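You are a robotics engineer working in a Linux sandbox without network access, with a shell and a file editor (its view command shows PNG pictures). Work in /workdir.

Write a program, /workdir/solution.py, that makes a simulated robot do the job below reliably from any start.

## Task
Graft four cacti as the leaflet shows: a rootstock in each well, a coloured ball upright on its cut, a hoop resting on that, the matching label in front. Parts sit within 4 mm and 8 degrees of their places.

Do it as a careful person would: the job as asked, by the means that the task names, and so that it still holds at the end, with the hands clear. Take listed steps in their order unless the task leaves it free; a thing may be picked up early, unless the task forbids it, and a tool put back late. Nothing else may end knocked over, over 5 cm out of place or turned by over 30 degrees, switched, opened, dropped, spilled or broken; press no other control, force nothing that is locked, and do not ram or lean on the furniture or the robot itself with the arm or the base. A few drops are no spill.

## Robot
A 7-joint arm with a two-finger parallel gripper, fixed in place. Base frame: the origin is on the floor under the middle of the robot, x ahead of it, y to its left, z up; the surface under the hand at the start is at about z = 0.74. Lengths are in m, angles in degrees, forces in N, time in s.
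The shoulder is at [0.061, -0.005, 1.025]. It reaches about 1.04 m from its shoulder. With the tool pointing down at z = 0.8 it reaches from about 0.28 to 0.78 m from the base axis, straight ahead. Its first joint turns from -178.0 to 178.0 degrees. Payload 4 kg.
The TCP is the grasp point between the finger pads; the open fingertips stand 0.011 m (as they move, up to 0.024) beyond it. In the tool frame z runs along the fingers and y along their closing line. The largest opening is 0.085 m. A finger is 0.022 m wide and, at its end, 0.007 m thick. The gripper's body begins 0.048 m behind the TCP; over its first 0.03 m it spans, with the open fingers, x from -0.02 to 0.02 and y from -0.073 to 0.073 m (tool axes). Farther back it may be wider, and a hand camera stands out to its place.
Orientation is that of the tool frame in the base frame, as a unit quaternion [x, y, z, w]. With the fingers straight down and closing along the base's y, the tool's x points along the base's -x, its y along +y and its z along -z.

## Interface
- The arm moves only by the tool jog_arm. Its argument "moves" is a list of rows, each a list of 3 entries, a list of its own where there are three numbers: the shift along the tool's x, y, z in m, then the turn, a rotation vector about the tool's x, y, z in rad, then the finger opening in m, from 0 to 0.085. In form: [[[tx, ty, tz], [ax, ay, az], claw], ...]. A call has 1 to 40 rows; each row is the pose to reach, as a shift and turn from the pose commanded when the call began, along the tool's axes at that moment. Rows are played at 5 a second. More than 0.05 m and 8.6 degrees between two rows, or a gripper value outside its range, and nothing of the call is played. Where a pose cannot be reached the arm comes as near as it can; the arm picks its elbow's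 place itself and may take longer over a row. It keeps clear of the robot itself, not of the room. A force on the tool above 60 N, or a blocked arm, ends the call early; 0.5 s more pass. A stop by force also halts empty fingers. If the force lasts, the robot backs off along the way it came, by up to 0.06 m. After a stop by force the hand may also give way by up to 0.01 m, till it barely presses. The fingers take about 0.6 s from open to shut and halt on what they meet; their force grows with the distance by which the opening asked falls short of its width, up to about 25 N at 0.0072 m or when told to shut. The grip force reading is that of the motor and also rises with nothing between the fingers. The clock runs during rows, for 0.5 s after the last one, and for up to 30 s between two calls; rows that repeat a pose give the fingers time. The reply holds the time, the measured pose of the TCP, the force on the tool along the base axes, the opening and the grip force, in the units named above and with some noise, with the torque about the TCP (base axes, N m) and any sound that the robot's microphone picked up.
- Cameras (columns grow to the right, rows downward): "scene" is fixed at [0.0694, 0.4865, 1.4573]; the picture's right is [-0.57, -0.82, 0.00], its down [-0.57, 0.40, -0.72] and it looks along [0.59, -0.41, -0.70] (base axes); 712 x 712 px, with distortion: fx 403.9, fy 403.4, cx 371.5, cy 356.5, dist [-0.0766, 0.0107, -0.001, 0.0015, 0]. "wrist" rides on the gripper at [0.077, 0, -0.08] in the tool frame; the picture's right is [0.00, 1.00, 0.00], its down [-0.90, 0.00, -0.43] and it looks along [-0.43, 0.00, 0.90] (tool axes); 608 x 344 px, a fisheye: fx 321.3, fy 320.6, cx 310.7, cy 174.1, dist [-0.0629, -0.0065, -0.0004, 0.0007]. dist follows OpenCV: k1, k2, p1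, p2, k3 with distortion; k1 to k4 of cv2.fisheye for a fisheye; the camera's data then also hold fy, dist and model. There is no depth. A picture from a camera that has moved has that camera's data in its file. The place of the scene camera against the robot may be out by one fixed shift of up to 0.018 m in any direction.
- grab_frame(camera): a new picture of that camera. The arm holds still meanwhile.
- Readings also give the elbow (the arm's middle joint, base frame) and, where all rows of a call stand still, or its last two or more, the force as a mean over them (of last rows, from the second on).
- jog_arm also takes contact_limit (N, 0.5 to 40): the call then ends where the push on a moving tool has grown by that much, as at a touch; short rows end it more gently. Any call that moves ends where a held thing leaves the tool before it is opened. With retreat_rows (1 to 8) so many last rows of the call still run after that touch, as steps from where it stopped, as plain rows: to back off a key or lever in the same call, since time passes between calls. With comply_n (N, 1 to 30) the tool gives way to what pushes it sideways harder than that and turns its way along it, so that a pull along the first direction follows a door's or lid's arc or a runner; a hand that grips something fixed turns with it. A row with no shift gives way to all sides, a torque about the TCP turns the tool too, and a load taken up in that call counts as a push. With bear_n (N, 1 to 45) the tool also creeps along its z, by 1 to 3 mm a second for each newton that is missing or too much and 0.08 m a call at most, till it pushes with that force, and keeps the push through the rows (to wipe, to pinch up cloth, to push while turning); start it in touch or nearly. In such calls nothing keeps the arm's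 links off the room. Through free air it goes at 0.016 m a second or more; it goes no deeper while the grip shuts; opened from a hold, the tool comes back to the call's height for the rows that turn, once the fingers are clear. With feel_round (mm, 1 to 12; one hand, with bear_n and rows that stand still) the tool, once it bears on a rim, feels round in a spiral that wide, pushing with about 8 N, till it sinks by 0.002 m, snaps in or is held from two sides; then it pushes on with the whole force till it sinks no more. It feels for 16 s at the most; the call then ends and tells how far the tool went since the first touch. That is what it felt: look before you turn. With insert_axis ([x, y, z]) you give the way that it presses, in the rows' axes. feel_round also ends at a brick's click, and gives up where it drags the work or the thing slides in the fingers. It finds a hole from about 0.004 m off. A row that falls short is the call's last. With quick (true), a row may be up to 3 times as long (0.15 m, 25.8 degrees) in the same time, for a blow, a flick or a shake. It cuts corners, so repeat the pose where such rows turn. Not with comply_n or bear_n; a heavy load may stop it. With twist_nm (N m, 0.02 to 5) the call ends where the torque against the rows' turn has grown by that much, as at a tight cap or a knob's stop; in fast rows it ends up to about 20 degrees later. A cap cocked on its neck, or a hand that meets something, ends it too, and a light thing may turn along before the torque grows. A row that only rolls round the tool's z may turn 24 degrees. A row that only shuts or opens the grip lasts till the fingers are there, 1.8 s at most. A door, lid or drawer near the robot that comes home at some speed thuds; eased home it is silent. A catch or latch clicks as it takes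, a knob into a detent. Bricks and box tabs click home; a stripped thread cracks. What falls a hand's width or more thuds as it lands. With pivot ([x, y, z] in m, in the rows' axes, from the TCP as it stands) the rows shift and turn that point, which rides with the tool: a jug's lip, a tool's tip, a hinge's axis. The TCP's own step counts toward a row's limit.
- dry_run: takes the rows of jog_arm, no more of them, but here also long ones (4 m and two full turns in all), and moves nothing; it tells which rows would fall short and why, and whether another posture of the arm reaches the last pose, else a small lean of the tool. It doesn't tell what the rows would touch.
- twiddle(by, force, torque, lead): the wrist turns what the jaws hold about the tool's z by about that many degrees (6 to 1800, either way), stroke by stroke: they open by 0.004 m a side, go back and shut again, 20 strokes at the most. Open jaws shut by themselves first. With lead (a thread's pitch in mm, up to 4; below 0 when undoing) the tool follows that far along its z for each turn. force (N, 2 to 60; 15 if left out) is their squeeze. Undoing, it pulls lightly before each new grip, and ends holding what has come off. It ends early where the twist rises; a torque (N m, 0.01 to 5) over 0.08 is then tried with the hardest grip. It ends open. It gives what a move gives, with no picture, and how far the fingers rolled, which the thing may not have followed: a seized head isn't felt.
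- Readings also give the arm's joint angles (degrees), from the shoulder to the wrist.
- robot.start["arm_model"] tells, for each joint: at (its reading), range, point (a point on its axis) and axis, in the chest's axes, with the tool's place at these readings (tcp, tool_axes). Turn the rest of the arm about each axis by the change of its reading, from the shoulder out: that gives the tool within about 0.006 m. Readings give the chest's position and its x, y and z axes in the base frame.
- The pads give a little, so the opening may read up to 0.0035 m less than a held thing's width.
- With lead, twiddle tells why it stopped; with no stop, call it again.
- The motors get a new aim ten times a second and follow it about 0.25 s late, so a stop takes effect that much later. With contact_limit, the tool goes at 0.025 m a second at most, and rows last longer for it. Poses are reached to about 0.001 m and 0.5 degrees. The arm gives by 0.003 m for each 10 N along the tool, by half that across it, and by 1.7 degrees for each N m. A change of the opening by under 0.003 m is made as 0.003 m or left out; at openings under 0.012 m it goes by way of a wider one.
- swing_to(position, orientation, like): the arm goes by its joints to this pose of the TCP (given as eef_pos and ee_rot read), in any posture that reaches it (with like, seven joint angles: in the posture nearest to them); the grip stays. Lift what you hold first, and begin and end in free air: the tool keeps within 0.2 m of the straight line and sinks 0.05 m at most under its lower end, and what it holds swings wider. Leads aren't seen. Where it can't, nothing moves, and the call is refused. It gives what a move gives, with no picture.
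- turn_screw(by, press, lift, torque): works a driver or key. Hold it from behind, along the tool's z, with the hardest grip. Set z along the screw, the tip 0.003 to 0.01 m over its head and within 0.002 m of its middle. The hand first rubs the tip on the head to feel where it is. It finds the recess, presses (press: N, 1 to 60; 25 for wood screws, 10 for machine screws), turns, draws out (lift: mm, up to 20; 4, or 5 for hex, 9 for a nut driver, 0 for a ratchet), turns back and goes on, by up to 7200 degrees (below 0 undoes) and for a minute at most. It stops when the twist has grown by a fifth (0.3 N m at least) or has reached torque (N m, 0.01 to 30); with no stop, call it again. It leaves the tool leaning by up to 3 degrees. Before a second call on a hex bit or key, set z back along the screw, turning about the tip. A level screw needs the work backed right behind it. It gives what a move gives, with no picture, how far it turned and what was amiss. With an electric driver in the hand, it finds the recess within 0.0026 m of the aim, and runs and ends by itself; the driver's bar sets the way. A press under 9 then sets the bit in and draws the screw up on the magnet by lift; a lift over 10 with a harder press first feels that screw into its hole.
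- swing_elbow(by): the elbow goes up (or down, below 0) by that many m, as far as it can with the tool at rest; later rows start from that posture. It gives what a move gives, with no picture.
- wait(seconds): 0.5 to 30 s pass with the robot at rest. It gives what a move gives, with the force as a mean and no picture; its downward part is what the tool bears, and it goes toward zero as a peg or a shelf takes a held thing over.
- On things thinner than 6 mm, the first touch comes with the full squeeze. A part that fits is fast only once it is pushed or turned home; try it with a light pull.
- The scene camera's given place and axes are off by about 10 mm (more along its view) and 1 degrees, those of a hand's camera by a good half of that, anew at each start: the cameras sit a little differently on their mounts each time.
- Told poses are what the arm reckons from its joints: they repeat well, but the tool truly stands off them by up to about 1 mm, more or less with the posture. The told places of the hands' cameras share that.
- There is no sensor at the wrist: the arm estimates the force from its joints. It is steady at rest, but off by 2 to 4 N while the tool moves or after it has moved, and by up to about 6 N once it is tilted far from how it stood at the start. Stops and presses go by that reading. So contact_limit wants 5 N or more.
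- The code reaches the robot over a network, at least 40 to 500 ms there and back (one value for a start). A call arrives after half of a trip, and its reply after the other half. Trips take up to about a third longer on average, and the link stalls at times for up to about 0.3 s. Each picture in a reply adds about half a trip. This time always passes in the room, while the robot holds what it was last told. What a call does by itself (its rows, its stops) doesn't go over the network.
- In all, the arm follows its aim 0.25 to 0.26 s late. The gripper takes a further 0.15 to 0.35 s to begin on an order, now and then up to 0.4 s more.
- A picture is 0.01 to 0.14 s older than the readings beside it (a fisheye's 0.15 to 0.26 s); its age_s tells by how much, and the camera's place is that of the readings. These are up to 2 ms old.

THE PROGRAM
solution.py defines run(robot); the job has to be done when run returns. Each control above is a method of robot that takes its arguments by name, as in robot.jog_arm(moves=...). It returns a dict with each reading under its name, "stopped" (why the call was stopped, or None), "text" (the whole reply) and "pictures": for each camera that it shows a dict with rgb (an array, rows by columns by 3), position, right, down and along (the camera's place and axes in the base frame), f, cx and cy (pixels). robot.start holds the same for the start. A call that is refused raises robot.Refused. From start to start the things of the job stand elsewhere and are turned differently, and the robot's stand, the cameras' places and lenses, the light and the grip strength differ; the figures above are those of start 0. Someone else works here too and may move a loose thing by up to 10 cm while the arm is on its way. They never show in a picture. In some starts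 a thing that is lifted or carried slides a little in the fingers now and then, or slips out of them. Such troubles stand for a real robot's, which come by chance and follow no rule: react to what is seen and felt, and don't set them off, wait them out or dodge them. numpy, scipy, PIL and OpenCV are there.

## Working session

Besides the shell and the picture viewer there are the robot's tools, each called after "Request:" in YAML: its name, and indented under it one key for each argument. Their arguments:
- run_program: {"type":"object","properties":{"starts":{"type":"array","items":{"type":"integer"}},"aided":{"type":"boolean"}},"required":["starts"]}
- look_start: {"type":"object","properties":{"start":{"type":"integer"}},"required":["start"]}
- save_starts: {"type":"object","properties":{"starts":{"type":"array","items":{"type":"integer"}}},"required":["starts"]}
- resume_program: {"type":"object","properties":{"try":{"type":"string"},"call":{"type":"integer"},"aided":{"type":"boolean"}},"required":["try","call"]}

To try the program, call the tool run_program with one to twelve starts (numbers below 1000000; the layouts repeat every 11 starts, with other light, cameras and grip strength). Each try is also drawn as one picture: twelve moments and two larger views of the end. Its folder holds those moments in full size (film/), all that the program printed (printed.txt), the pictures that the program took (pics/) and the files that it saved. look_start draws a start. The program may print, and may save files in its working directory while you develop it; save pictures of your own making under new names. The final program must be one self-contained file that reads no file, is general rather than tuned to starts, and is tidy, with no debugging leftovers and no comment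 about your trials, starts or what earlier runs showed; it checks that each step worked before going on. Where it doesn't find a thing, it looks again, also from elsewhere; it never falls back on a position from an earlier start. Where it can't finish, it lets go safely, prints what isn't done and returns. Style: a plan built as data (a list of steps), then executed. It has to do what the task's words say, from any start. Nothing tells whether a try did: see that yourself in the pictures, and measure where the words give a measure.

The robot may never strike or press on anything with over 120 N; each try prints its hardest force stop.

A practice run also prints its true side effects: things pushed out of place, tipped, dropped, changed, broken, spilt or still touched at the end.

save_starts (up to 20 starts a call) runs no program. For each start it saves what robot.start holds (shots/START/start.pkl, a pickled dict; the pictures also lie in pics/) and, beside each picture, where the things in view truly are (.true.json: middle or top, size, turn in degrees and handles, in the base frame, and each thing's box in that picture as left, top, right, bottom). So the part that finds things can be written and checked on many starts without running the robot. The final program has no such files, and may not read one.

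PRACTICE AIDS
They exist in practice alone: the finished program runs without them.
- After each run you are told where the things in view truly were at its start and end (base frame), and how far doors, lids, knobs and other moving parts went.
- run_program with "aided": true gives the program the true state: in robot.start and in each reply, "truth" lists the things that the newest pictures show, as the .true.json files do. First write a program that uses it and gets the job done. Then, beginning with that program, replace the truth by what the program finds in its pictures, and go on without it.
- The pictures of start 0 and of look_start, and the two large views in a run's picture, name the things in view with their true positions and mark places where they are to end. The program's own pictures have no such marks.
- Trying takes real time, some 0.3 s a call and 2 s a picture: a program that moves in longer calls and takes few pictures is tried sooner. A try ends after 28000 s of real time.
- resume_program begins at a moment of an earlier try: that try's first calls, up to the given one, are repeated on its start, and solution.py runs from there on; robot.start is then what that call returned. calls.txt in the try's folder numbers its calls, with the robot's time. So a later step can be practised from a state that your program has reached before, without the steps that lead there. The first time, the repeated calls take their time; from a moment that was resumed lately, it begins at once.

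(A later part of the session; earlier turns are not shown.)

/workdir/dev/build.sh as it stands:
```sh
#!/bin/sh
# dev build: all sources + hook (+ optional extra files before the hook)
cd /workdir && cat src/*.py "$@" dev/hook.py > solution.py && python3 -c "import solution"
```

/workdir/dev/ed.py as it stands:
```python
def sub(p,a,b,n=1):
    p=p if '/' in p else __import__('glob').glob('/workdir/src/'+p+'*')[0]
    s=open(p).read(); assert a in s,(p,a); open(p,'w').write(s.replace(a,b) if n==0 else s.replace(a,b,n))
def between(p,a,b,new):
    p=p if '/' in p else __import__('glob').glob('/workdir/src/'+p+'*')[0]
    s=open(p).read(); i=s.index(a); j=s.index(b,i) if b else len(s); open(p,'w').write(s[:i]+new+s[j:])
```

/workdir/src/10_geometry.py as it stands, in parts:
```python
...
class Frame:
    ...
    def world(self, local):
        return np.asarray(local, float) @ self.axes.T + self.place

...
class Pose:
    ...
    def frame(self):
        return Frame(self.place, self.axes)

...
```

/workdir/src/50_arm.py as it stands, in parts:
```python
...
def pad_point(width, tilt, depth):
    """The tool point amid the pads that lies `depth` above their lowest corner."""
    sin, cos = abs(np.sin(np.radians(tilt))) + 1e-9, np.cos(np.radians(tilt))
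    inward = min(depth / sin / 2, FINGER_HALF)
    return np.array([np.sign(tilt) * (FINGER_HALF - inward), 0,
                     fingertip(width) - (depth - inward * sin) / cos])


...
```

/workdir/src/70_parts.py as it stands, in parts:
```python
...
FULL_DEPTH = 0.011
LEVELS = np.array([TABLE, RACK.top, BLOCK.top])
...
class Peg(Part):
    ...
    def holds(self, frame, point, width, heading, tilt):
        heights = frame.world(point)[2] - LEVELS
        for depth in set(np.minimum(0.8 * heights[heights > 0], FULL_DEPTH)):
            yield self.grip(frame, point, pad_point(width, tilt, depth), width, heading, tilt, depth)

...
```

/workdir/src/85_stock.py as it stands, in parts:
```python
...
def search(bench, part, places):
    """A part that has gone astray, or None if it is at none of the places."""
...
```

Request:
run_program:
  starts: [128,130,131,132,133,134]
  aided: true

```text
start 128: the program ran to its end; ended at 2704 s after 1157 calls; force stops 1, the hardest at 60 N; side effects: none; picture: runs/028_start128/film.png
truly, at the start (base frame, m): potted rootstock middle [0.624, 0.231, 0.785], turned -112.0 degrees; red cactus ball middle [0.514, 0.337, 0.753], turned -78.0 degrees; grafting hoop middle [0.654, -0.265, 0.812], turned 4.0 degrees; red plant label middle [0.568, -0.32, 0.782], turned -86.0 degrees; potted rootstock middle [0.627, 0.379, 0.785], turned -38.0 degrees; yellow cactus ball middle [0.429, 0.139, 0.753], turned -104.0 degrees; grafting hoop middle [0.658, -0.315, 0.812], turned 4.0 degrees; yellow plant label middle [0.575, -0.42, 0.782], turned -86.0 degrees; potted rootstock middle [0.752, 0.274, 0.785], turned -69.0 degrees; pink cactus ball middle [0.467, 0.445, 0.753], turned -123.0 degrees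; grafting hoop middle [0.661, -0.365, 0.812], turned 4.0 degrees; pink plant label middle [0.564, -0.27, 0.782], turned -86.0 degrees; potted rootstock middle [0.754, 0.378, 0.785], turned -106.0 degrees; orange cactus ball middle [0.423, 0.24, 0.753], turned -123.0 degrees; grafting hoop middle [0.665, -0.415, 0.812], turned 4.0 degrees; orange plant label middle [0.571, -0.37, 0.782], turned -86.0 degrees
truly, at the end (base frame, m): potted rootstock middle [0.638, -0.124, 0.795], turned -138.0 degrees; red cactus ball middle [0.62, 0.115, 0.853], turned -116.0 degrees; grafting hoop middle [0.621, 0.115, 0.818], turned 4.0 degrees; red plant label middle [0.555, 0.111, 0.788], turned -86.0 degrees; potted rootstock middle [0.627, 0.034, 0.795], turned -64.0 degrees; yellow cactus ball middle [0.627, 0.035, 0.853], turned -100.0 degrees; grafting hoop middle [0.627, 0.035, 0.818], turned 4.0 degrees; yellow plant label middle [0.561, 0.031, 0.788], turned -86.0 degrees; potted rootstock middle [0.633, -0.046, 0.795], turned -54.0 degrees; pink cactus ball middle [0.633, -0.045, 0.853], turned 169.0 degrees; grafting hoop middle [0.632, -0.045, 0.818], turned 4.0 degrees; pink plant label middle [0.567, -0.05, 0.788], turned -86.0 degrees; potted rootstock middle [0.62, 0.114, 0.795], turned 74.0 degrees; orange cactus ball middle [0.639, -0.125, 0.853], turned -164.0 degrees; grafting hoop middle [0.638, -0.125, 0.818], turned 4.0 degrees; orange plant label middle [0.573, -0.129, 0.788], turned -86.0 degrees
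Trouble with the red ball at well 1: it slipped out of the fingers.
Trouble with the hoop at well 2: it slipped out of the fingers.
Trouble with the red ball at well 1: it slipped out of the fingers.
Trouble with the red ball at well 1: something is in the fingers' way.
Trouble with the hoop at well 2: it slipped out of the fingers.
Trouble with the red label at well 1: it slipped out of the fingers.
Trouble with the yellow label at well 2: the fingers did not close on it.
Trouble with the yellow label at well 2: the fingers did not close on it.
Trouble with the yellow label at well 2: it slipped out of the fingers.
All four cacti are grafted.

start 130: the program ran to its end; ended at 1500 s after 666 calls; force stops 0; side effects: none; picture: runs/028_start130/film.png
truly, at the start (base frame, m): potted rootstock middle [0.765, 0.01, 0.785], turned -131.0 degrees; red cactus ball middle [0.626, 0.108, 0.753], turned -100.0 degrees; grafting hoop middle [0.542, -0.381, 0.812], turned -10.0 degrees; red plant label middle [0.445, -0.412, 0.782], turned -100.0 degrees; potted rootstock middle [0.646, 0.195, 0.785], turned -80.0 degrees; yellow cactus ball middle [0.549, 0.118, 0.753], turned 4.0 degrees; grafting hoop middle [0.533, -0.43, 0.812], turned -10.0 degrees; yellow plant label middle [0.427, -0.51, 0.782], turned -100.0 degrees; potted rootstock middle [0.725, 0.107, 0.785], turned 52.0 degrees; pink cactus ball middle [0.695, 0.331, 0.753], turned -103.0 degrees; grafting hoop middle [0.524, -0.479, 0.812], turned -10.0 degrees; pink plant label middle [0.454, -0.363, 0.782], turned -100.0 degrees; potted rootstock middle [0.854, 0.117, 0.785], turned 62.0 degrees; orange cactus ball middle [0.448, 0.108, 0.753], turned -132.0 degrees; grafting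 hoop middle [0.515, -0.528, 0.812], turned -10.0 degrees; orange plant label middle [0.436, -0.461, 0.782], turned -100.0 degrees
truly, at the end (base frame, m): potted rootstock middle [0.564, -0.24, 0.795], turned -172.0 degrees; red cactus ball middle [0.606, -0.004, 0.853], turned -127.0 degrees; grafting hoop middle [0.606, -0.003, 0.818], turned -10.0 degrees; red plant label middle [0.541, 0.008, 0.788], turned -100.0 degrees; potted rootstock middle [0.592, -0.082, 0.795], turned -106.0 degrees; yellow cactus ball middle [0.591, -0.082, 0.853], turned -6.0 degrees; grafting hoop middle [0.592, -0.083, 0.818], turned -10.0 degrees; yellow plant label middle [0.526, -0.07, 0.788], turned -100.0 degrees; potted rootstock middle [0.577, -0.161, 0.795], turned 27.0 degrees; pink cactus ball middle [0.577, -0.161, 0.853], turned -158.0 degrees; grafting hoop middle [0.577, -0.162, 0.818], turned -10.0 degrees; pink plant label middle [0.512, -0.149, 0.788], turned -100.0 degrees; potted rootstock middle [0.606, -0.004, 0.795], turned 22.0 degrees; orange cactus ball middle [0.563, -0.24, 0.853], turned -173.0 degrees; grafting hoop middle [0.565, -0.24, 0.818], turned -10.0 degrees; orange plant label middle [0.499, -0.228, 0.788], turned 80.0 degrees
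Trouble with the yellow label at well 2: it slipped out of the fingers.
Trouble with the yellow label at well 2: it slipped out of the fingers.
Trouble with the yellow label at well 2: it slipped out of the fingers.
Trouble with the orange label at well 4: it slipped out of the fingers.
Trouble with the orange label at well 4: it slipped out of the fingers.
All four cacti are grafted.

start 131: the program ran to its end; ended at 2650 s after 1079 calls; force stops 1, the hardest at 60 N; side effects: none; picture: runs/028_start131/film.png
truly, at the start (base frame, m): potted rootstock middle [0.615, 0.065, 0.785], turned -97.0 degrees; red cactus ball middle [0.426, 0.084, 0.753], turned -90.0 degrees; grafting hoop middle [0.567, -0.428, 0.812], turned -4.0 degrees; red plant label middle [0.473, -0.469, 0.782], turned -94.0 degrees; potted rootstock middle [0.624, 0.209, 0.785], turned -123.0 degrees; yellow cactus ball middle [0.484, 0.059, 0.753], turned -127.0 degrees; grafting hoop middle [0.563, -0.478, 0.812], turned -4.0 degrees; yellow plant label middle [0.466, -0.569, 0.782], turned -94.0 degrees; potted rootstock middle [0.719, 0.008, 0.785], turned 79.0 degrees; pink cactus ball middle [0.638, 0.3, 0.753], turned 145.0 degrees; grafting hoop middle [0.559, -0.527, 0.812], turned -4.0 degrees; pink plant label middle [0.477, -0.419, 0.782], turned -94.0 degrees; potted rootstock middle [0.704, 0.138, 0.785], turned -86.0 degrees; orange cactus ball middle [0.623, 0.128, 0.753], turned -125.0 degrees; grafting hoop middle [0.555, -0.577, 0.812], turned -4.0 degrees; orange plant label middle [0.47, -0.519, 0.782], turned -94.0 degrees
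truly, at the end (base frame, m): potted rootstock middle [0.584, -0.125, 0.795], turned -141.0 degrees; red cactus ball middle [0.591, -0.047, 0.853], turned -110.0 degrees; grafting hoop middle [0.59, -0.047, 0.818], turned -4.0 degrees; red plant label middle [0.524, -0.042, 0.788], turned -94.0 degrees; potted rootstock middle [0.592, -0.047, 0.795], turned -143.0 degrees; yellow cactus ball middle [0.584, -0.126, 0.853], turned -146.0 degrees; grafting hoop middle [0.585, -0.126, 0.818], turned 176.0 degrees; yellow plant label middle [0.518, -0.121, 0.788], turned -94.0 degrees; potted rootstock middle [0.572, -0.285, 0.795], turned 28.0 degrees; pink cactus ball middle [0.578, -0.207, 0.853], turned 86.0 degrees; grafting hoop middle [0.578, -0.207, 0.818], turned 176.0 degrees; pink plant label middle [0.512, -0.201, 0.788], turned 86.0 degrees; potted rootstock middle [0.578, -0.205, 0.795], turned -126.0 degrees; orange cactus ball middle [0.571, -0.285, 0.853], turned 160.0 degrees; grafting hoop middle [0.572, -0.286, 0.818], turned -4.0 degrees; orange plant label middle [0.506, -0.281, 0.788], turned -94.0 degrees
Trouble with the rootstock at well 4: it slipped out of the fingers.
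Trouble with the rootstock at well 4: it slipped out of the fingers.
Trouble with the rootstock at well 3: it is no longer there.
Trouble with the rootstock at well 2: it slipped out of the fingers.
Trouble with the pink ball at well 3: it slipped out of the fingers.
Trouble with the hoop at well 2: it slipped out of the fingers.
Trouble with the hoop at well 3: it slipped out of the fingers.
Trouble with the hoop at well 3: it slipped out of the fingers.
Trouble with the pink label at well 3: it slipped out of the fingers.
Trouble with the orange label at well 4: the fingers did not close on it.
Trouble with the orange label at well 4: the fingers did not close on it.
Trouble with the orange label at well 4: it slipped out of the fingers.
All four cacti are grafted.

start 132: the program ran to its end; ended at 2416 s after 1113 calls; force stops 0; side effects: none; picture: runs/028_start132/film.png
truly, at the start (base frame, m): potted rootstock middle [0.776, -0.052, 0.785], turned -69.0 degrees; red cactus ball middle [0.553, 0.107, 0.753], turned -122.0 degrees; grafting hoop middle [0.553, -0.415, 0.812], turned -13.0 degrees; red plant label middle [0.455, -0.442, 0.782], turned -103.0 degrees; potted rootstock middle [0.714, 0.206, 0.785], turned -80.0 degrees; yellow cactus ball middle [0.619, 0.06, 0.753], turned -114.0 degrees; grafting hoop middle [0.542, -0.464, 0.812], turned -13.0 degrees; yellow plant label middle [0.432, -0.539, 0.782], turned -103.0 degrees; potted rootstock middle [0.782, 0.088, 0.785], turned -95.0 degrees; pink cactus ball middle [0.577, 0.167, 0.753], turned -79.0 degrees; grafting hoop middle [0.53, -0.513, 0.812], turned -13.0 degrees; pink plant label middle [0.466, -0.393, 0.782], turned -103.0 degrees; potted rootstock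 middle [0.842, 0.152, 0.785], turned -110.0 degrees; orange cactus ball middle [0.538, 0.05, 0.753], turned -127.0 degrees; grafting hoop middle [0.519, -0.561, 0.812], turned -13.0 degrees; orange plant label middle [0.443, -0.49, 0.782], turned -103.0 degrees
truly, at the end (base frame, m): potted rootstock middle [0.615, -0.119, 0.795], turned 138.0 degrees; red cactus ball middle [0.635, -0.042, 0.853], turned -135.0 degrees; grafting hoop middle [0.635, -0.043, 0.818], turned -13.0 degrees; red plant label middle [0.57, -0.027, 0.788], turned -103.0 degrees; potted rootstock middle [0.635, -0.04, 0.795], turned -108.0 degrees; yellow cactus ball middle [0.617, -0.12, 0.853], turned 69.0 degrees; grafting hoop middle [0.617, -0.12, 0.818], turned -13.0 degrees; yellow plant label middle [0.552, -0.104, 0.788], turned -103.0 degrees; potted rootstock middle [0.599, -0.197, 0.795], turned -104.0 degrees; pink cactus ball middle [0.599, -0.197, 0.853], turned -122.0 degrees; grafting hoop middle [0.598, -0.198, 0.818], turned -13.0 degrees; pink plant label middle [0.535, -0.183, 0.788], turned 77.0 degrees; potted rootstock middle [0.581, -0.275, 0.795], turned 31.0 degrees; orange cactus ball middle [0.58, -0.276, 0.853], turned -43.0 degrees; grafting hoop middle [0.58, -0.276, 0.818], turned -13.0 degrees; orange plant label middle [0.516, -0.261, 0.788], turned -103.0 degrees
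Trouble with the rootstock at well 4: it slipped out of the fingers.
Trouble with the rootstock at well 4: it slipped out of the fingers.
Trouble with the rootstock at well 4: it slipped out of the fingers.
Trouble with the rootstock at well 2: something is in the fingers' way.
Trouble with the rootstock at well 4: it slipped out of the fingers.
Trouble with the rootstock at well 4: it slipped out of the fingers.
Trouble with the rootstock at well 4: it slipped out of the fingers.
Trouble with the rootstock at well 4: it slipped out of the fingers.
Trouble with the orange ball at well 4: it slipped out of the fingers.
Trouble with the orange ball at well 4: a pose is out of reach.
While letting go: a pose is out of reach.
Trouble with the pink label at well 3: it slipped out of the fingers.
All four cacti are grafted.

start 133: the program ran to its end; ended at 3481 s after 1589 calls; force stops 0; side effects: none; picture: runs/028_start133/film.png
truly, at the start (base frame, m): potted rootstock middle [0.683, -0.02, 0.785], turned 15.0 degrees; red cactus ball middle [0.474, 0.1, 0.753], turned -82.0 degrees; grafting hoop middle [0.577, -0.455, 0.812], turned -1.0 degrees; red plant label middle [0.486, -0.501, 0.782], turned -91.0 degrees; potted rootstock middle [0.582, 0.05, 0.785], turned -82.0 degrees; yellow cactus ball middle [0.414, -0.012, 0.753], turned -102.0 degrees; grafting hoop middle [0.576, -0.504, 0.812], turned -1.0 degrees; yellow plant label middle [0.484, -0.601, 0.782], turned -91.0 degrees; potted rootstock middle [0.772, 0.04, 0.785], turned -104.0 degrees; pink cactus ball middle [0.56, 0.2, 0.753], turned 105.0 degrees; grafting hoop middle [0.575, -0.554, 0.812], turned -1.0 degrees; pink plant label middle [0.487, -0.451,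 0.782], turned -91.0 degrees; potted rootstock middle [0.69, 0.11, 0.785], turned -77.0 degrees; orange cactus ball middle [0.587, 0.127, 0.753], turned -53.0 degrees; grafting hoop middle [0.574, -0.604, 0.812], turned -1.0 degrees; orange plant label middle [0.485, -0.551, 0.782], turned -91.0 degrees
truly, at the end (base frame, m): potted rootstock middle [0.575, -0.311, 0.795], turned 27.0 degrees; red cactus ball middle [0.581, -0.073, 0.853], turned -98.0 degrees; grafting hoop middle [0.581, -0.072, 0.818], turned -1.0 degrees; red plant label middle [0.514, -0.071, 0.788], turned -91.0 degrees; potted rootstock middle [0.581, -0.072, 0.795], turned -29.0 degrees; yellow cactus ball middle [0.579, -0.152, 0.853], turned 89.0 degrees; grafting hoop middle [0.579, -0.153, 0.818], turned -1.0 degrees; yellow plant label middle [0.512, -0.151, 0.788], turned -91.0 degrees; potted rootstock middle [0.577, -0.232, 0.795], turned -105.0 degrees; pink cactus ball middle [0.577, -0.232, 0.853], turned 44.0 degrees; grafting hoop middle [0.577, -0.233, 0.818], turned 179.0 degrees; pink plant label middle [0.511, -0.231, 0.788], turned -91.0 degrees; potted rootstock middle [0.578, -0.153, 0.795], turned -118.0 degrees; orange cactus ball middle [0.575, -0.312, 0.853], turned -31.0 degrees; grafting hoop middle [0.576, -0.312, 0.818], turned -1.0 degrees; orange plant label middle [0.51, -0.311, 0.788], turned -91.0 degrees
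Trouble with the rootstock at well 4: it slipped out of the fingers.
Trouble with the rootstock at well 3: it slipped out of the fingers.
Trouble with the rootstock at well 2: it is no longer there.
Trouble with the rootstock at well 2: something is in the fingers' way.
Trouble with the rootstock at well 1: it slipped out of the fingers.
Trouble with the pink ball at well 3: it slipped out of the fingers.
Trouble with the hoop at well 2: the fingers did not close on it.
Trouble with the yellow ball at well 2: something is in the fingers' way.
Trouble with the yellow ball at well 2: it slipped out of the fingers.
Trouble with the yellow ball at well 2: it slipped out of the fingers.
Trouble with the yellow ball at well 2: it slipped out of the fingers.
Trouble with the yellow ball at well 2: it slipped out of the fingers.
Trouble with the hoop at well 3: it slipped out of the fingers.
All four cacti are grafted.

start 134: the program ran to its end; ended at 2375 s after 1062 calls; force stops 0; side effects: none; picture: runs/028_start134/film.png
truly, at the start (base frame, m): potted rootstock middle [0.632, -0.327, 0.785], turned 116.0 degrees; red cactus ball middle [0.574, -0.196, 0.753], turned 39.0 degrees; grafting hoop middle [0.198, -0.622, 0.812], turned -54.0 degrees; red plant label middle [0.107, -0.577, 0.782], turned -144.0 degrees; potted rootstock middle [0.705, -0.297, 0.785], turned -130.0 degrees; yellow cactus ball middle [0.392, -0.263, 0.753], turned -132.0 degrees; grafting hoop middle [0.158, -0.652, 0.812], turned -54.0 degrees; yellow plant label middle [0.025, -0.636, 0.782], turned -144.0 degrees; potted rootstock middle [0.718, -0.447, 0.785], turned -142.0 degrees; pink cactus ball middle [0.664, -0.202, 0.753], turned -143.0 degrees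; grafting hoop middle [0.117, -0.681, 0.812], turned -54.0 degrees; pink plant label middle [0.147, -0.548, 0.782], turned -144.0 degrees; potted rootstock middle [0.773, -0.361, 0.785], turned 113.0 degrees; orange cactus ball middle [0.523, -0.262, 0.753], turned -146.0 degrees; grafting hoop middle [0.076, -0.71, 0.812], turned -54.0 degrees; orange plant label middle [0.066, -0.606, 0.782], turned -144.0 degrees
truly, at the end (base frame, m): potted rootstock middle [0.311, -0.535, 0.795], turned 75.0 degrees; red cactus ball middle [0.506, -0.395, 0.853], turned 15.0 degrees; grafting hoop middle [0.505, -0.396, 0.818], turned -54.0 degrees; red plant label middle [0.467, -0.342, 0.788], turned 36.0 degrees; potted rootstock middle [0.506, -0.395, 0.795], turned 5.0 degrees; yellow cactus ball middle [0.44, -0.442, 0.853], turned -141.0 degrees; grafting hoop middle [0.375, -0.489, 0.818], turned -54.0 degrees; yellow plant label middle [0.402, -0.388, 0.788], turned -144.0 degrees; potted rootstock middle [0.377, -0.488, 0.795], turned -122.0 degrees; pink cactus ball middle [0.375, -0.489, 0.853], turned 178.0 degrees; grafting hoop middle [0.311, -0.535, 0.818], turned -54.0 degrees; pink plant label middle [0.337, -0.435, 0.788], turned -144.0 degrees; potted rootstock middle [0.442, -0.442, 0.795], turned 29.0 degrees; orange cactus ball middle [0.311, -0.536, 0.853], turned 175.0 degrees; grafting hoop middle [0.44, -0.442, 0.818], turned -54.0 degrees; orange plant label middle [0.272, -0.482, 0.788], turned -144.0 degrees
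Trouble with the rootstock at well 4: it slipped out of the fingers.
Trouble with the rootstock at well 2: it slipped out of the fingers.
Trouble with the rootstock at well 2: it is no longer there.
Trouble with the rootstock at well 2: it slipped out of the fingers.
Trouble with the hoop at well 2: it slipped out of the fingers.
Trouble with the hoop at well 2: it slipped out of the fingers.
Trouble with the hoop at well 2: it slipped out of the fingers.
Trouble with the hoop at well 3: it slipped out of the fingers.
Trouble with the red label at well 1: it slipped out of the fingers.
Trouble with the red label at well 1: it slipped out of the fingers.
Trouble with the red label at well 1: it slipped out of the fingers.
Trouble with the pink label at well 3: it slipped out of the fingers.
All four cacti are grafted.
```

```bash
cd /workdir && cp -r src bak/src5 && cat dev/judge.py; python3 dev/judge.py 028; python3 dev/sum.py 028 | cut -c1-250 | head -30
```

```text
import sys,glob,pickle,re,numpy as np
for d in sorted(sum([glob.glob('/workdir/runs/'+a+('' if 'start' in a else '_*')) for a in sys.argv[1:]],[])):
    T=[]
    with open(d+'/log.pkl','rb') as f:
        try:
            while True:
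                n,kw,r=pickle.load(f)
                if r.get('truth'): T.append(r['truth'])
        except EOFError: pass
    m=re.search(r'calib .* F\((\S+) (\S+) \S+ y(\S+)',open(d+'/out.txt').read()); x,y,a=map(float,m.groups()); c,s=np.cos(np.radians(a)),np.sin(np.radians(a))
    things=[t for tt in T[-3:] for t in tt]; out=[]; ok=True
    for name,px,z in (('root',0,.795),('%s cactus',0,.853),('hoop',0,.818),('%s plant',-.066,.788)):
        es=[];ts=[]
        for w,col in enumerate(('red','yellow','pink','orange')):
            py=.12-.08*w; g=np.array([x+c*px-s*py,y+s*px+c*py,z]); nm=name%col if '%' in name else name
            t=min([t for t in things if nm in t['name']] or [dict(centre=[0,0,0],tilt=0)],key=lambda t:np.linalg.norm(t['centre']-g)); es.append(np.linalg.norm(t['centre']-g)*1000); ts.append(t['tilt'])
        out.append('%s %.1fmm %d°'%(name[-5:],max(es),max(ts))); ok&=max(es)<4 and max(ts)<8
    print(d.split('/')[-1],'OK ' if ok else 'BAD',*out,sep=' | ')
028_start128 | OK  | root 1.8mm 0° | actus 1.1mm 0° | hoop 1.5mm 0° | plant 1.0mm 0°
028_start130 | OK  | root 2.0mm 0° | actus 1.4mm 0° | hoop 3.0mm 2° | plant 2.0mm 2°
028_start131 | OK  | root 2.8mm 0° | actus 1.8mm 0° | hoop 1.6mm 0° | plant 0.6mm 0°
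028_start132 | OK  | root 2.1mm 0° | actus 1.4mm 0° | hoop 1.9mm 0° | plant 1.1mm 2°
028_start133 | OK  | root 1.3mm 0° | actus 1.6mm 0° | hoop 1.3mm 0° | plant 0.5mm 0°
028_start134 | OK  | root 1.4mm 0° | actus 0.9mm 0° | hoop 1.2mm 0° | plant 0.7mm 0°
028_start128 | b1@123 DROP | b1@163 ex:ball l1/0 e1 | h2@276 DROP | h2@308 ex:hoop l90/90 e1 | h2@341 ex:ball l130/129 e2 | b1@344 DROP | b1@377 ex:hoop l90/90 e1 | b1@379 something is in the fingers' way | b1@419 ex:ball l129/129 e2 | b1@444 ex:ball
028_start130 | h1@209 miss37 | h3@268 miss31 | l2@339 DROP | l2@372 ex:label l90/90 e1 | l2@399 DROP | l2@418 DROP | l2@457 ex:label l73/73 e1 | l4@505 DROP | l4@524 DROP | l4@557 ex:label l90/90 e1 | l4@596 ex:label l90/90 e1 | 
028_start131 | r4@30 LEFT | r4@59 ex:rootstock l1/0 e2 | r4@66 LEFT | r4@110 ex:rootstock l85/84 e1 | r4@141 ex:ball l0/0 e1 | no way rootstock  | no way rootstock  | r3@164 no way rootstock  | no way rootstock  | r3@166 it is no longer there | r3@19
028_start132 | r4@35 LEFT | r4@63 ex:rootstock l2/0 e2 | r4@70 DROP | r4@133 DROP | r4@160 ex:rootstock l2/0 e1 | r3@254 ex:rootstock l88/84 e1 | r2@257 something is in the fingers' way | r2@286 ex:rootstock l88/84 e1 | r2@326 ex:rootstock l83/84 e0 
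028_start133 | r4@31 DROP | r4@58 ex:rootstock l1/0 e2 | r3@86 LEFT | r3@118 ex:rootstock l83/84 e1 | r3@155 ex:ball l2/0 e0 | no way rootstock  | no way rootstock  | r2@178 no way rootstock  | no way rootstock  | r2@180 it is no longer there | r2@20
028_start134 | r4@37 DROP | r4@65 ex:rootstock l1/0 e1 | r2@116 DROP | r2@147 ex:rootstock l1/0 e2 | r2@149 it is no longer there | r2@174 ex:rootstock l0/0 e2 | r2@180 DROP | r2@207 ex:rootstock l48/49 e2 | r1@209 !! cramped [-130.0, 49.9, -25.2, 12
```

```bash
cd /workdir && python3 dev/story.py 028_start132 0 800 | cut -c1-330; for s in 128 131; do grep -n -B7 -A2 "its limit" runs/028_start$s/out.txt | cut -c1-200; done
```

```text
29 == rootstock at well 4; > rootstock F(142 142 45 13° 0°) P(142 140 52 73° 10°) 0.05 berths P(-1 -121 62 60° 10°) (3,); LEFT; missing rootstock []; ex rootstock F(131 140 43 129° 2°) e2 tilt 0
63 == rootstock at well 4; > rootstock F(131 140 45 -51° 0°) P(131 141 52 113° -10°) 0.05 berths P(0 -119 62 89° -10°) (3,); DROP rootstock 7 F(42 -37 110 -84° 170°); missing rootstock []
127 == rootstock at well 4; > rootstock F(115 279 45 13° 0°) P(114 278 52 73° 10°) 0.05 berths P(-1 -121 62 60° 10°) (3,); DROP rootstock 5 F(114 276 110 -107° 170°); missing rootstock []; ex rootstock F(119 269 44 -124° 2°) e1 tilt 0; missing rootstock []
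206 == rootstock at well 3; > rootstock F(119 269 45 56° 0°) P(118 268 52 73° 10°) 0.05 berths P(-1 -41 62 62° 10°) (2,); missing rootstock []; ex rootstock F(226 -42 23 -156° 88°) e1 tilt 84
254 == rootstock at well 2; > rootstock F(226 -42 23 -156° 88°) P(223 -34 30 113° -50°) 0.05 lying P(-190 -10 32 -88° -54°) (); !something is in fingers' way; missing rootstock []; ex rootstock F(227 -43 23 -160° 88°) e1 tilt 84
286 == rootstock at well 2; > rootstock F(227 -43 23 -160° 88°) P(223 -34 30 113° -50°) 0.05 lying P(-190 -10 32 -88° -54°) (); missing rootstock []; ex rootstock F(-189 2 24 -175° 83°) e0 tilt 84
326 == rootstock at well 2; > rootstock F(-189 2 24 -175° 83°) P(-189 10 33 88° -40°) 0.05 store P(-188 -8 53 106° 43°) (); missing rootstock []; ex rootstock F(-190 1 44 95° 1°) e1 tilt 0
359 == rootstock at well 2; > rootstock F(-190 1 45 -85° 0°) P(-190 1 50 83° 0°) 0.05 berths P(-0 40 60 93° -0°) (1,)
381 == rootstock at well 1; > rootstock F(22 378 45 13° 0°) P(22 378 50 123° 0°) 0.05 berths P(-0 120 60 95° -0°) (0,)
403 == rootstock at well 4; > rootstock F(159 355 45 13° 0°) P(156 355 53 -177° -20°) 0.05 berths P(-1 -117 63 110° -20°) (3,); DROP rootstock 14 F(38 -1 171 -52° 163°); missing rootstock []; ex rootstock F(34 1 62 -85° 81°) e2 tilt 84
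437 == rootstock at well 4; > rootstock F(34 1 62 -85° 81°) P(37 1 73 6° -15°) 0.05 lying P(-190 -3 36 -88° -12°) (); missing rootstock []; ex rootstock F(-189 -1 24 -103° 85°) e1 tilt 84
475 == rootstock at well 4; > rootstock F(-189 -1 24 -103° 85°) P(-189 6 33 92° -40°) 0.05 store P(-190 -8 53 91° 45°) (); DROP rootstock 6 F(-190 -3 92 -89° 164°); missing rootstock []; ex rootstock F(-172 29 25 -16° 84°) e1 tilt 84
507 == rootstock at well 4; > rootstock F(-172 29 25 -16° 84°) P(-173 37 34 93° -40°) 0.05 store P(-188 -8 53 102° 44°) (); missing rootstock []; ex rootstock F(-190 -1 43 36° 1°) e2 tilt 0
541 == rootstock at well 4; > rootstock F(-190 -1 45 36° 0°) P(-190 -1 50 83° 0°) 0.05 berths P(-0 -120 60 76° -0°) (3,); DROP rootstock 5 F(-190 -1 108 -97° 180°); missing rootstock []; ex rootstock F(-185 4 43 -134° 1°) e2 tilt 0
575 == rootstock at well 4; > rootstock F(-185 4 45 46° 0°) P(-185 4 50 83° 0°) 0.05 berths P(-0 -120 60 82° -0°) (3,); LEFT; missing rootstock []; ex rootstock F(-174 0 44 147° 2°) e1 tilt 0
608 == rootstock at well 4; > rootstock F(-174 0 45 -33° 0°) P(-174 0 50 83° 0°) 0.05 berths P(-0 -120 60 71° -0°) (3,)
630 == red ball at well 1; > red ball F(-110 247 11 13° 0°) P(-110 247 26 113° 0°) 0.03 berths P(-0 120 126 100° -0°) (0,)
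651 == yellow ball at well 2; > yellow ball F(-37 215 11 13° 0°) P(-37 215 26 -87° 0°) 0.03 berths P(-0 40 126 95° -0°) (1,)
674 == pink ball at well 3; > pink ball F(-102 310 11 13° 0°) P(-102 310 26 123° 0°) 0.03 berths P(-0 -40 126 80° -0°) (2,)
696 == orange ball at well 4; > orange ball F(-113 188 11 13° 0°) P(-113 188 26 113° 0°) 0.03 berths P(-0 -120 126 70° -0°) (3,); LEFT; missing orange ball []; ex orange ball F(-130 -78 12 130° 177°) e3 tilt 180
742 == orange ball at well 4; > orange ball F(-130 -78 12 130° 177°) P(-137 -82 29 38° 25°) 0.03 lying P(-189 -19 23 -88° -64°) (); !a pose is out of reach; cramped [-28.3, 74.9, 52.5, 88.3, -66.1, 118.1, -175.1]; missing orange ball []; ex orange ball F(-192 -5 16 0° 89°) e2 tilt 89
794 == orange ball at well 4; > orange ball F(-192 -5 16 0° 89°) P(-193 8 29 92° -45°) 0.03 store P(-192 -13 24 83° 44°) ()
900-   fits [(F(0.5195 0.1020 0.7410 y150.8 l89.5), np.float64(0.8874538745387454), np.int64(481)), (F(0.5195 0.1020 0.7410 y179.8 l89.5), np.float64(0.8892988929889298), np.int64(482)), (F(0.5195 0.1
901-   fit red label 5 F(0.5195 0.1020 0.7410 y-173.5 l89.5) 0.8893 moved [-0.    -0.002 -0.012] TRUE-est [-0.5  0.4  0.2] yaw -89.0 tilt 90
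902-  examined red label [0.51 0.1  0.77] F(0.5195 0.1020 0.7410 y-173.5 l90.0) TRUE-est [-0.5  0.4  0. ] yaw -89.0 tilt 90
903-== the yellow label at well 2
904-  relocate red label F(0.5195 0.1020 0.7410 y-173.5 l90.0) P(0.4802 0.1012 0.7655 h1.3 t-5.0) 0.012 lying_berths P(0.4340 0.1628 0.7655 h118.0 t-5.0) ()
905-  [pic 943]
906-  grazed [ 0.03  -0.052 -0.566] [-0.2, -2.0, 1.4]
907:  [call 947] None stopped in row 2: the force on the tool passed its limit at 60 N (the readings are from after the stop); the commanded pose is now the measured one
908-  width 0.0 31.9 [-0.2, -0.6, 0.9]
909-  TROUBLE the fingers did not close on it
859-   fits [(F(0.4844 -0.2038 0.7422 y-97.4 l89.6), np.float64(0.8355899419729207), np.int64(432)), (F(0.4844 -0.2036 0.7413 y132.1 l90.7), np.float64(0.9347826086956522), np.int64(473)), (F(0.4844 -
860-   fit pink label 5 F(0.4844 -0.2036 0.7413 y127.6 l90.7) 0.9348 moved [ 0.001  0.001 -0.004] TRUE-est [ 0.6  0.4 -0.5] yaw -94.0 tilt 90
861-  examined pink label [ 0.477 -0.202  0.77 ] F(0.4844 -0.2036 0.7410 y127.6 l90.0) TRUE-est [ 0.6  0.4 -0. ] yaw -94.0 tilt 90
862-== the orange label at well 4
863-  relocate pink label F(0.4844 -0.2036 0.7410 y127.6 l90.0) P(0.4452 -0.2012 0.7655 h-3.5 t-5.0) 0.012 lying_berths P(0.3855 -0.1712 0.7655 h73.7 t-5.0) ()
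864-  [pic 904]
865-  grazed [ 0.043  0.    -0.566] [-1.2, -0.5, 0.6]
866:  [call 908] None stopped in row 1: the force on the tool passed its limit at 60 N (the readings are from after the stop); the commanded pose is now the measured one
867-  width 0.0 22.9 [-1.5, -1.6, 1.2]
868-  TROUBLE the fingers did not close on it
```

```bash
cd /workdir && cat > dev/graze.py <<'EOF'
import glob,re
for f in sorted(glob.glob('/workdir/runs/*/out.txt')):
    L=open(f).read().split('\n')
    for i,l in enumerate(L):
        if 'grazed' in l:
            r=[x for x in L[:i] if 'relocate' in x][-1]
            m=re.search(r'relocate (.*?) F\(\S+ \S+ (\S+) .*?P\(\S+ \S+ \S+ \S+ t(\S+)\) (\S+) (\w+)',r)
            j=next(k for k in range(i+1,len(L)) if L[k].startswith('==') or k==len(L)-1)
            t=[x.strip()[:40] for x in L[i:j] if 'TROUBLE' in x or 'DROP' in x or 'its limit' in x or 'width' in x]
            print(f.split('/')[-2],m.group(1)[-5:],m.group(2),'t',m.group(3),'w %.3f'%float(m.group(4)),m.group(5)[:5],re.search(r'(\S+) *\] \[',l).group(1),t)
EOF
python3 dev/graze.py | cut -c1-200
```

```text
012_start8 label 0.7410 t -25.0 w 0.034 0 -1.593 ['width 0.034 33.9 [0.3, 1.2, 1.9]']
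016_start112 label 0.7410 t -5.0 w 0.012 0 -0.266 ['width 0.0 11.4 [0.1, -1.3, 4.9]', 'TROUBLE the fingers did not close on it']
016_start112 label 0.7410 t -5.0 w 0.012 0 -0.366 ['width 0.0 11.3 [2.4, 0.6, 6.2]', 'TROUBLE the fingers did not close on it']
016_start112 label 0.7410 t -5.0 w 0.012 0 -0.266 ['width 0.012 21.1 [0.3, -0.8, 2.3]']
016_start112 label 0.7410 t -45.0 w 0.034 0 -1.297 ['width 0.034 21.1 [0.4, -0.1, 3.9]']
016_start137 label 0.7410 t 45.0 w 0.034 0 -1.297 ['width 0.0339 29.9 [1.7, -1.3, 5.0]']
019_start102 label 0.7410 t -5.0 w 0.012 0 -0.566 ['width 0.0 26.2 [-0.6, -0.2, 6.3]', 'TROUBLE the fingers did not close on it']
019_start102 label 0.7410 t -5.0 w 0.012 0 -0.366 ['width 0.0122 35.9 [-1.4, -0.4, 4.3]']
019_start102 label 0.7410 t -50.0 w 0.034 0 -0.852 ['width 0.0339 36.3 [-1.4, -1.2, 5.7]', 'TROUBLE it slipped out of the fingers']
019_start102 label 0.7410 t 25.0 w 0.012 0 -0.463 ['width 0.0122 35.7 [-0.8, -1.0, 3.1]']
019_start102 label 0.7410 t -50.0 w 0.034 0 -1.052 ['width 0.0339 35.9 [0.3, -2.1, 5.2]']
019_start9 hoop 0.7823 t -40.0 w 0.004 0 -5.092 ['width 0.0047 26.5 [2.1, -0.8, 3.2]', 'TROUBLE it does not find its holes', '!! DROP hoop 4 F(0.4934 -0.4455 0.8838 y']
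024_start114 label 0.7410 t -55.0 w 0.034 store -1.229 ['width 0.034 33.2 [0.5, 1.2, 3.8]', '!! DROP red label 2 F(0.4301 0.1396 0.80', 'TROUBLE it slipped out of the fingers']
024_start114 label 0.7410 t -55.0 w 0.034 store -1.229 ['width 0.034 33.5 [0.6, 1.5, 1.8]']
024_start115 label 0.7410 t -10.0 w 0.012 lying -0.639 ['width 0.0119 29.0 [-0.1, 1.9, 1.0]']
024_start115 label 0.7410 t -40.0 w 0.034 store -1.258 ['width 0.034 28.5 [-0.6, 1.6, 6.5]']
024_start116 label 0.7410 t -5.0 w 0.012 lying -0.766 ['width 0.0 27.4 [-0.8, 0.3, 2.6]', 'TROUBLE the fingers did not close on it']
024_start116 label 0.7410 t -5.0 w 0.012 lying -0.766 ['width 0.012 37.6 [-1.2, 0.9, 1.2]']
024_start116 label 0.7410 t -45.0 w 0.034 store -1.397 ['width 0.0339 38.0 [-0.7, -3.5, 5.3]', '!! DROP red label 23 F(0.4527 -0.4642 0.', 'TROUBLE it slipped out of the fingers']
024_start116 label 0.7410 t 15.0 w 0.034 lying -1.976 ['width 0.0339 37.9 [-1.8, 1.0, 3.6]']
024_start116 label 0.7410 t -45.0 w 0.034 store -1.497 ['width 0.0339 38.0 [-1.0, -2.3, 3.2]']
025_start117 label 0.7410 t -45.0 w 0.034 lying 0.103 ['width 0.034 44.6 [1.1, 0.8, 2.9]']
025_start117 label 0.7410 t -55.0 w 0.034 store 0.371 ['width 0.034 45.1 [0.0, -0.9, 2.0]']
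026_start123 label 0.7410 t -20.0 w 0.012 lying -0.391 ['width 0.0119 31.0 [1.8, -0.8, 1.2]']
026_start123 label 0.7410 t -55.0 w 0.034 store -0.729 ['width 0.034 30.3 [2.9, -2.7, 1.6]']
026_start123 label 0.7410 t 30.0 w 0.034 lying -1.509 ['width 0.034 30.4 [-1.2, -1.2, 3.8]']
026_start123 label 0.7410 t -55.0 w 0.034 store -0.929 ['width 0.034 30.9 [2.6, -2.7, 1.5]']
026_start124 hoop 0.7528 t 45.0 w 0.004 store -0.54 ['width 0.0047 42.2 [-0.5, -2.6, 6.4]']
026_start125 label 0.7410 t -35.0 w 0.012 lying -0.497 ['width 0.012 33.3 [1.5, -1.8, 2.2]']
026_start125 label 0.7410 t -55.0 w 0.034 store -1.129 ['width 0.034 32.8 [-0.6, -0.4, 4.1]']
026_start126 label 0.7410 t 45.0 w 0.034 store -1.097 ['width 0.034 24.4 [-3.6, 1.2, 1.0]']
027_start128 label 0.7410 t 30.0 w 0.012 lying -0.531 ['width 0.012 39.6 [-0.6, -2.1, 1.8]']
027_start128 label 0.7410 t -45.0 w 0.034 store -1.097 ['width 0.034 40.4 [0.7, 0.4, 3.6]']
028_start128 label 0.7410 t -5.0 w 0.012 lying -0.566 ['width 0.0 29.7 [-0.4, -0.9, 4.0]', 'TROUBLE the fingers did not close on it']
028_start128 label 0.7410 t -5.0 w 0.012 lying -0.566 ['[call 947] None stopped in row 2: the fo', 'width 0.0 31.9 [-0.2, -0.6, 0.9]', 'TROUBLE the fingers did not close on it']
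028_start128 label 0.7410 t 10.0 w 0.012 lying -0.639 ['width 0.012 39.8 [-1.8, -0.8, 1.9]', '!! DROP red label 41 F(0.4299 0.1705 0.8', 'TROUBLE it slipped out of the fingers']
028_start128 label 0.7410 t -45.0 w 0.034 store -1.297 ['width 0.034 40.0 [-0.2, -1.4, 3.7]']
028_start130 label 0.7410 t -50.0 w 0.034 store -1.352 ['width 0.034 26.5 [1.2, -0.4, 4.8]']
028_start130 label 0.7410 t 15.0 w 0.012 lying -0.716 ['width 0.0119 26.7 [1.3, -1.0, 1.9]']
028_start130 label 0.7410 t -50.0 w 0.034 store -0.952 ['width 0.034 27.0 [3.6, 1.1, 4.2]']
028_start131 label 0.7410 t -5.0 w 0.012 lying -0.666 ['width 0.0 23.2 [-1.9, -1.0, 5.0]', 'TROUBLE the fingers did not close on it']
028_start131 label 0.7410 t -5.0 w 0.012 lying -0.566 ['[call 908] None stopped in row 1: the fo', 'width 0.0 22.9 [-1.5, -1.6, 1.2]', 'TROUBLE the fingers did not close on it']
028_start131 label 0.7410 t 5.0 w 0.012 lying -0.466 ['width 0.012 33.0 [-1.7, -0.2, 1.6]', 'TROUBLE it slipped out of the fingers']
028_start131 label 0.7410 t -10.0 w 0.012 lying -0.639 ['width 0.012 33.0 [-1.4, -0.5, 1.0]']
028_start131 label 0.7410 t -45.0 w 0.034 store -0.797 ['width 0.0341 33.2 [-1.9, -1.9, 3.7]']
028_start134 label 0.7410 t 25.0 w 0.012 lying -0.463 ['width 0.012 29.3 [2.7, 0.6, -1.1]']
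028_start134 label 0.7410 t -55.0 w 0.034 store -0.829 ['width 0.034 29.2 [2.1, -2.0, 0.0]']
028_start134 label 0.7410 t 30.0 w 0.012 lying -0.331 ['width 0.012 30.1 [2.8, -1.7, 0.9]', 'TROUBLE it slipped out of the fingers']
028_start134 label 0.7410 t -10.0 w 0.012 lying -0.339 ['width 0.012 29.9 [1.8, -1.0, -1.3]']
028_start134 label 0.7410 t -55.0 w 0.034 store -0.929 ['width 0.034 29.5 [3.0, -0.1, -2.3]']
```

```bash
cd /workdir && python3 - <<'EOF'
exec(open('/workdir/dev/ed.py').read())
sub('70','''        heights = frame.world(point)[2] - LEVELS
        for depth in set(np.minimum(0.8 * heights[heights > 0], FULL_DEPTH)):
            yield self.grip(frame, point, pad_point(width, tilt, depth), width, heading, tilt, depth)''',
'''        """Grips that reach down towards the ground; only their corners get the fingers close to it."""
        heights = frame.world(point)[2] - LEVELS
        for depth in set(np.minimum(0.8 * heights[heights > 0], FULL_DEPTH)):
            grip = self.grip(frame, point, pad_point(width, tilt, depth), width, heading, tilt, depth)
            if abs(tilt) >= 15 or not grip.grazing:
                yield grip''')
EOF
dev/build.sh
```

```text
(no output)
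```

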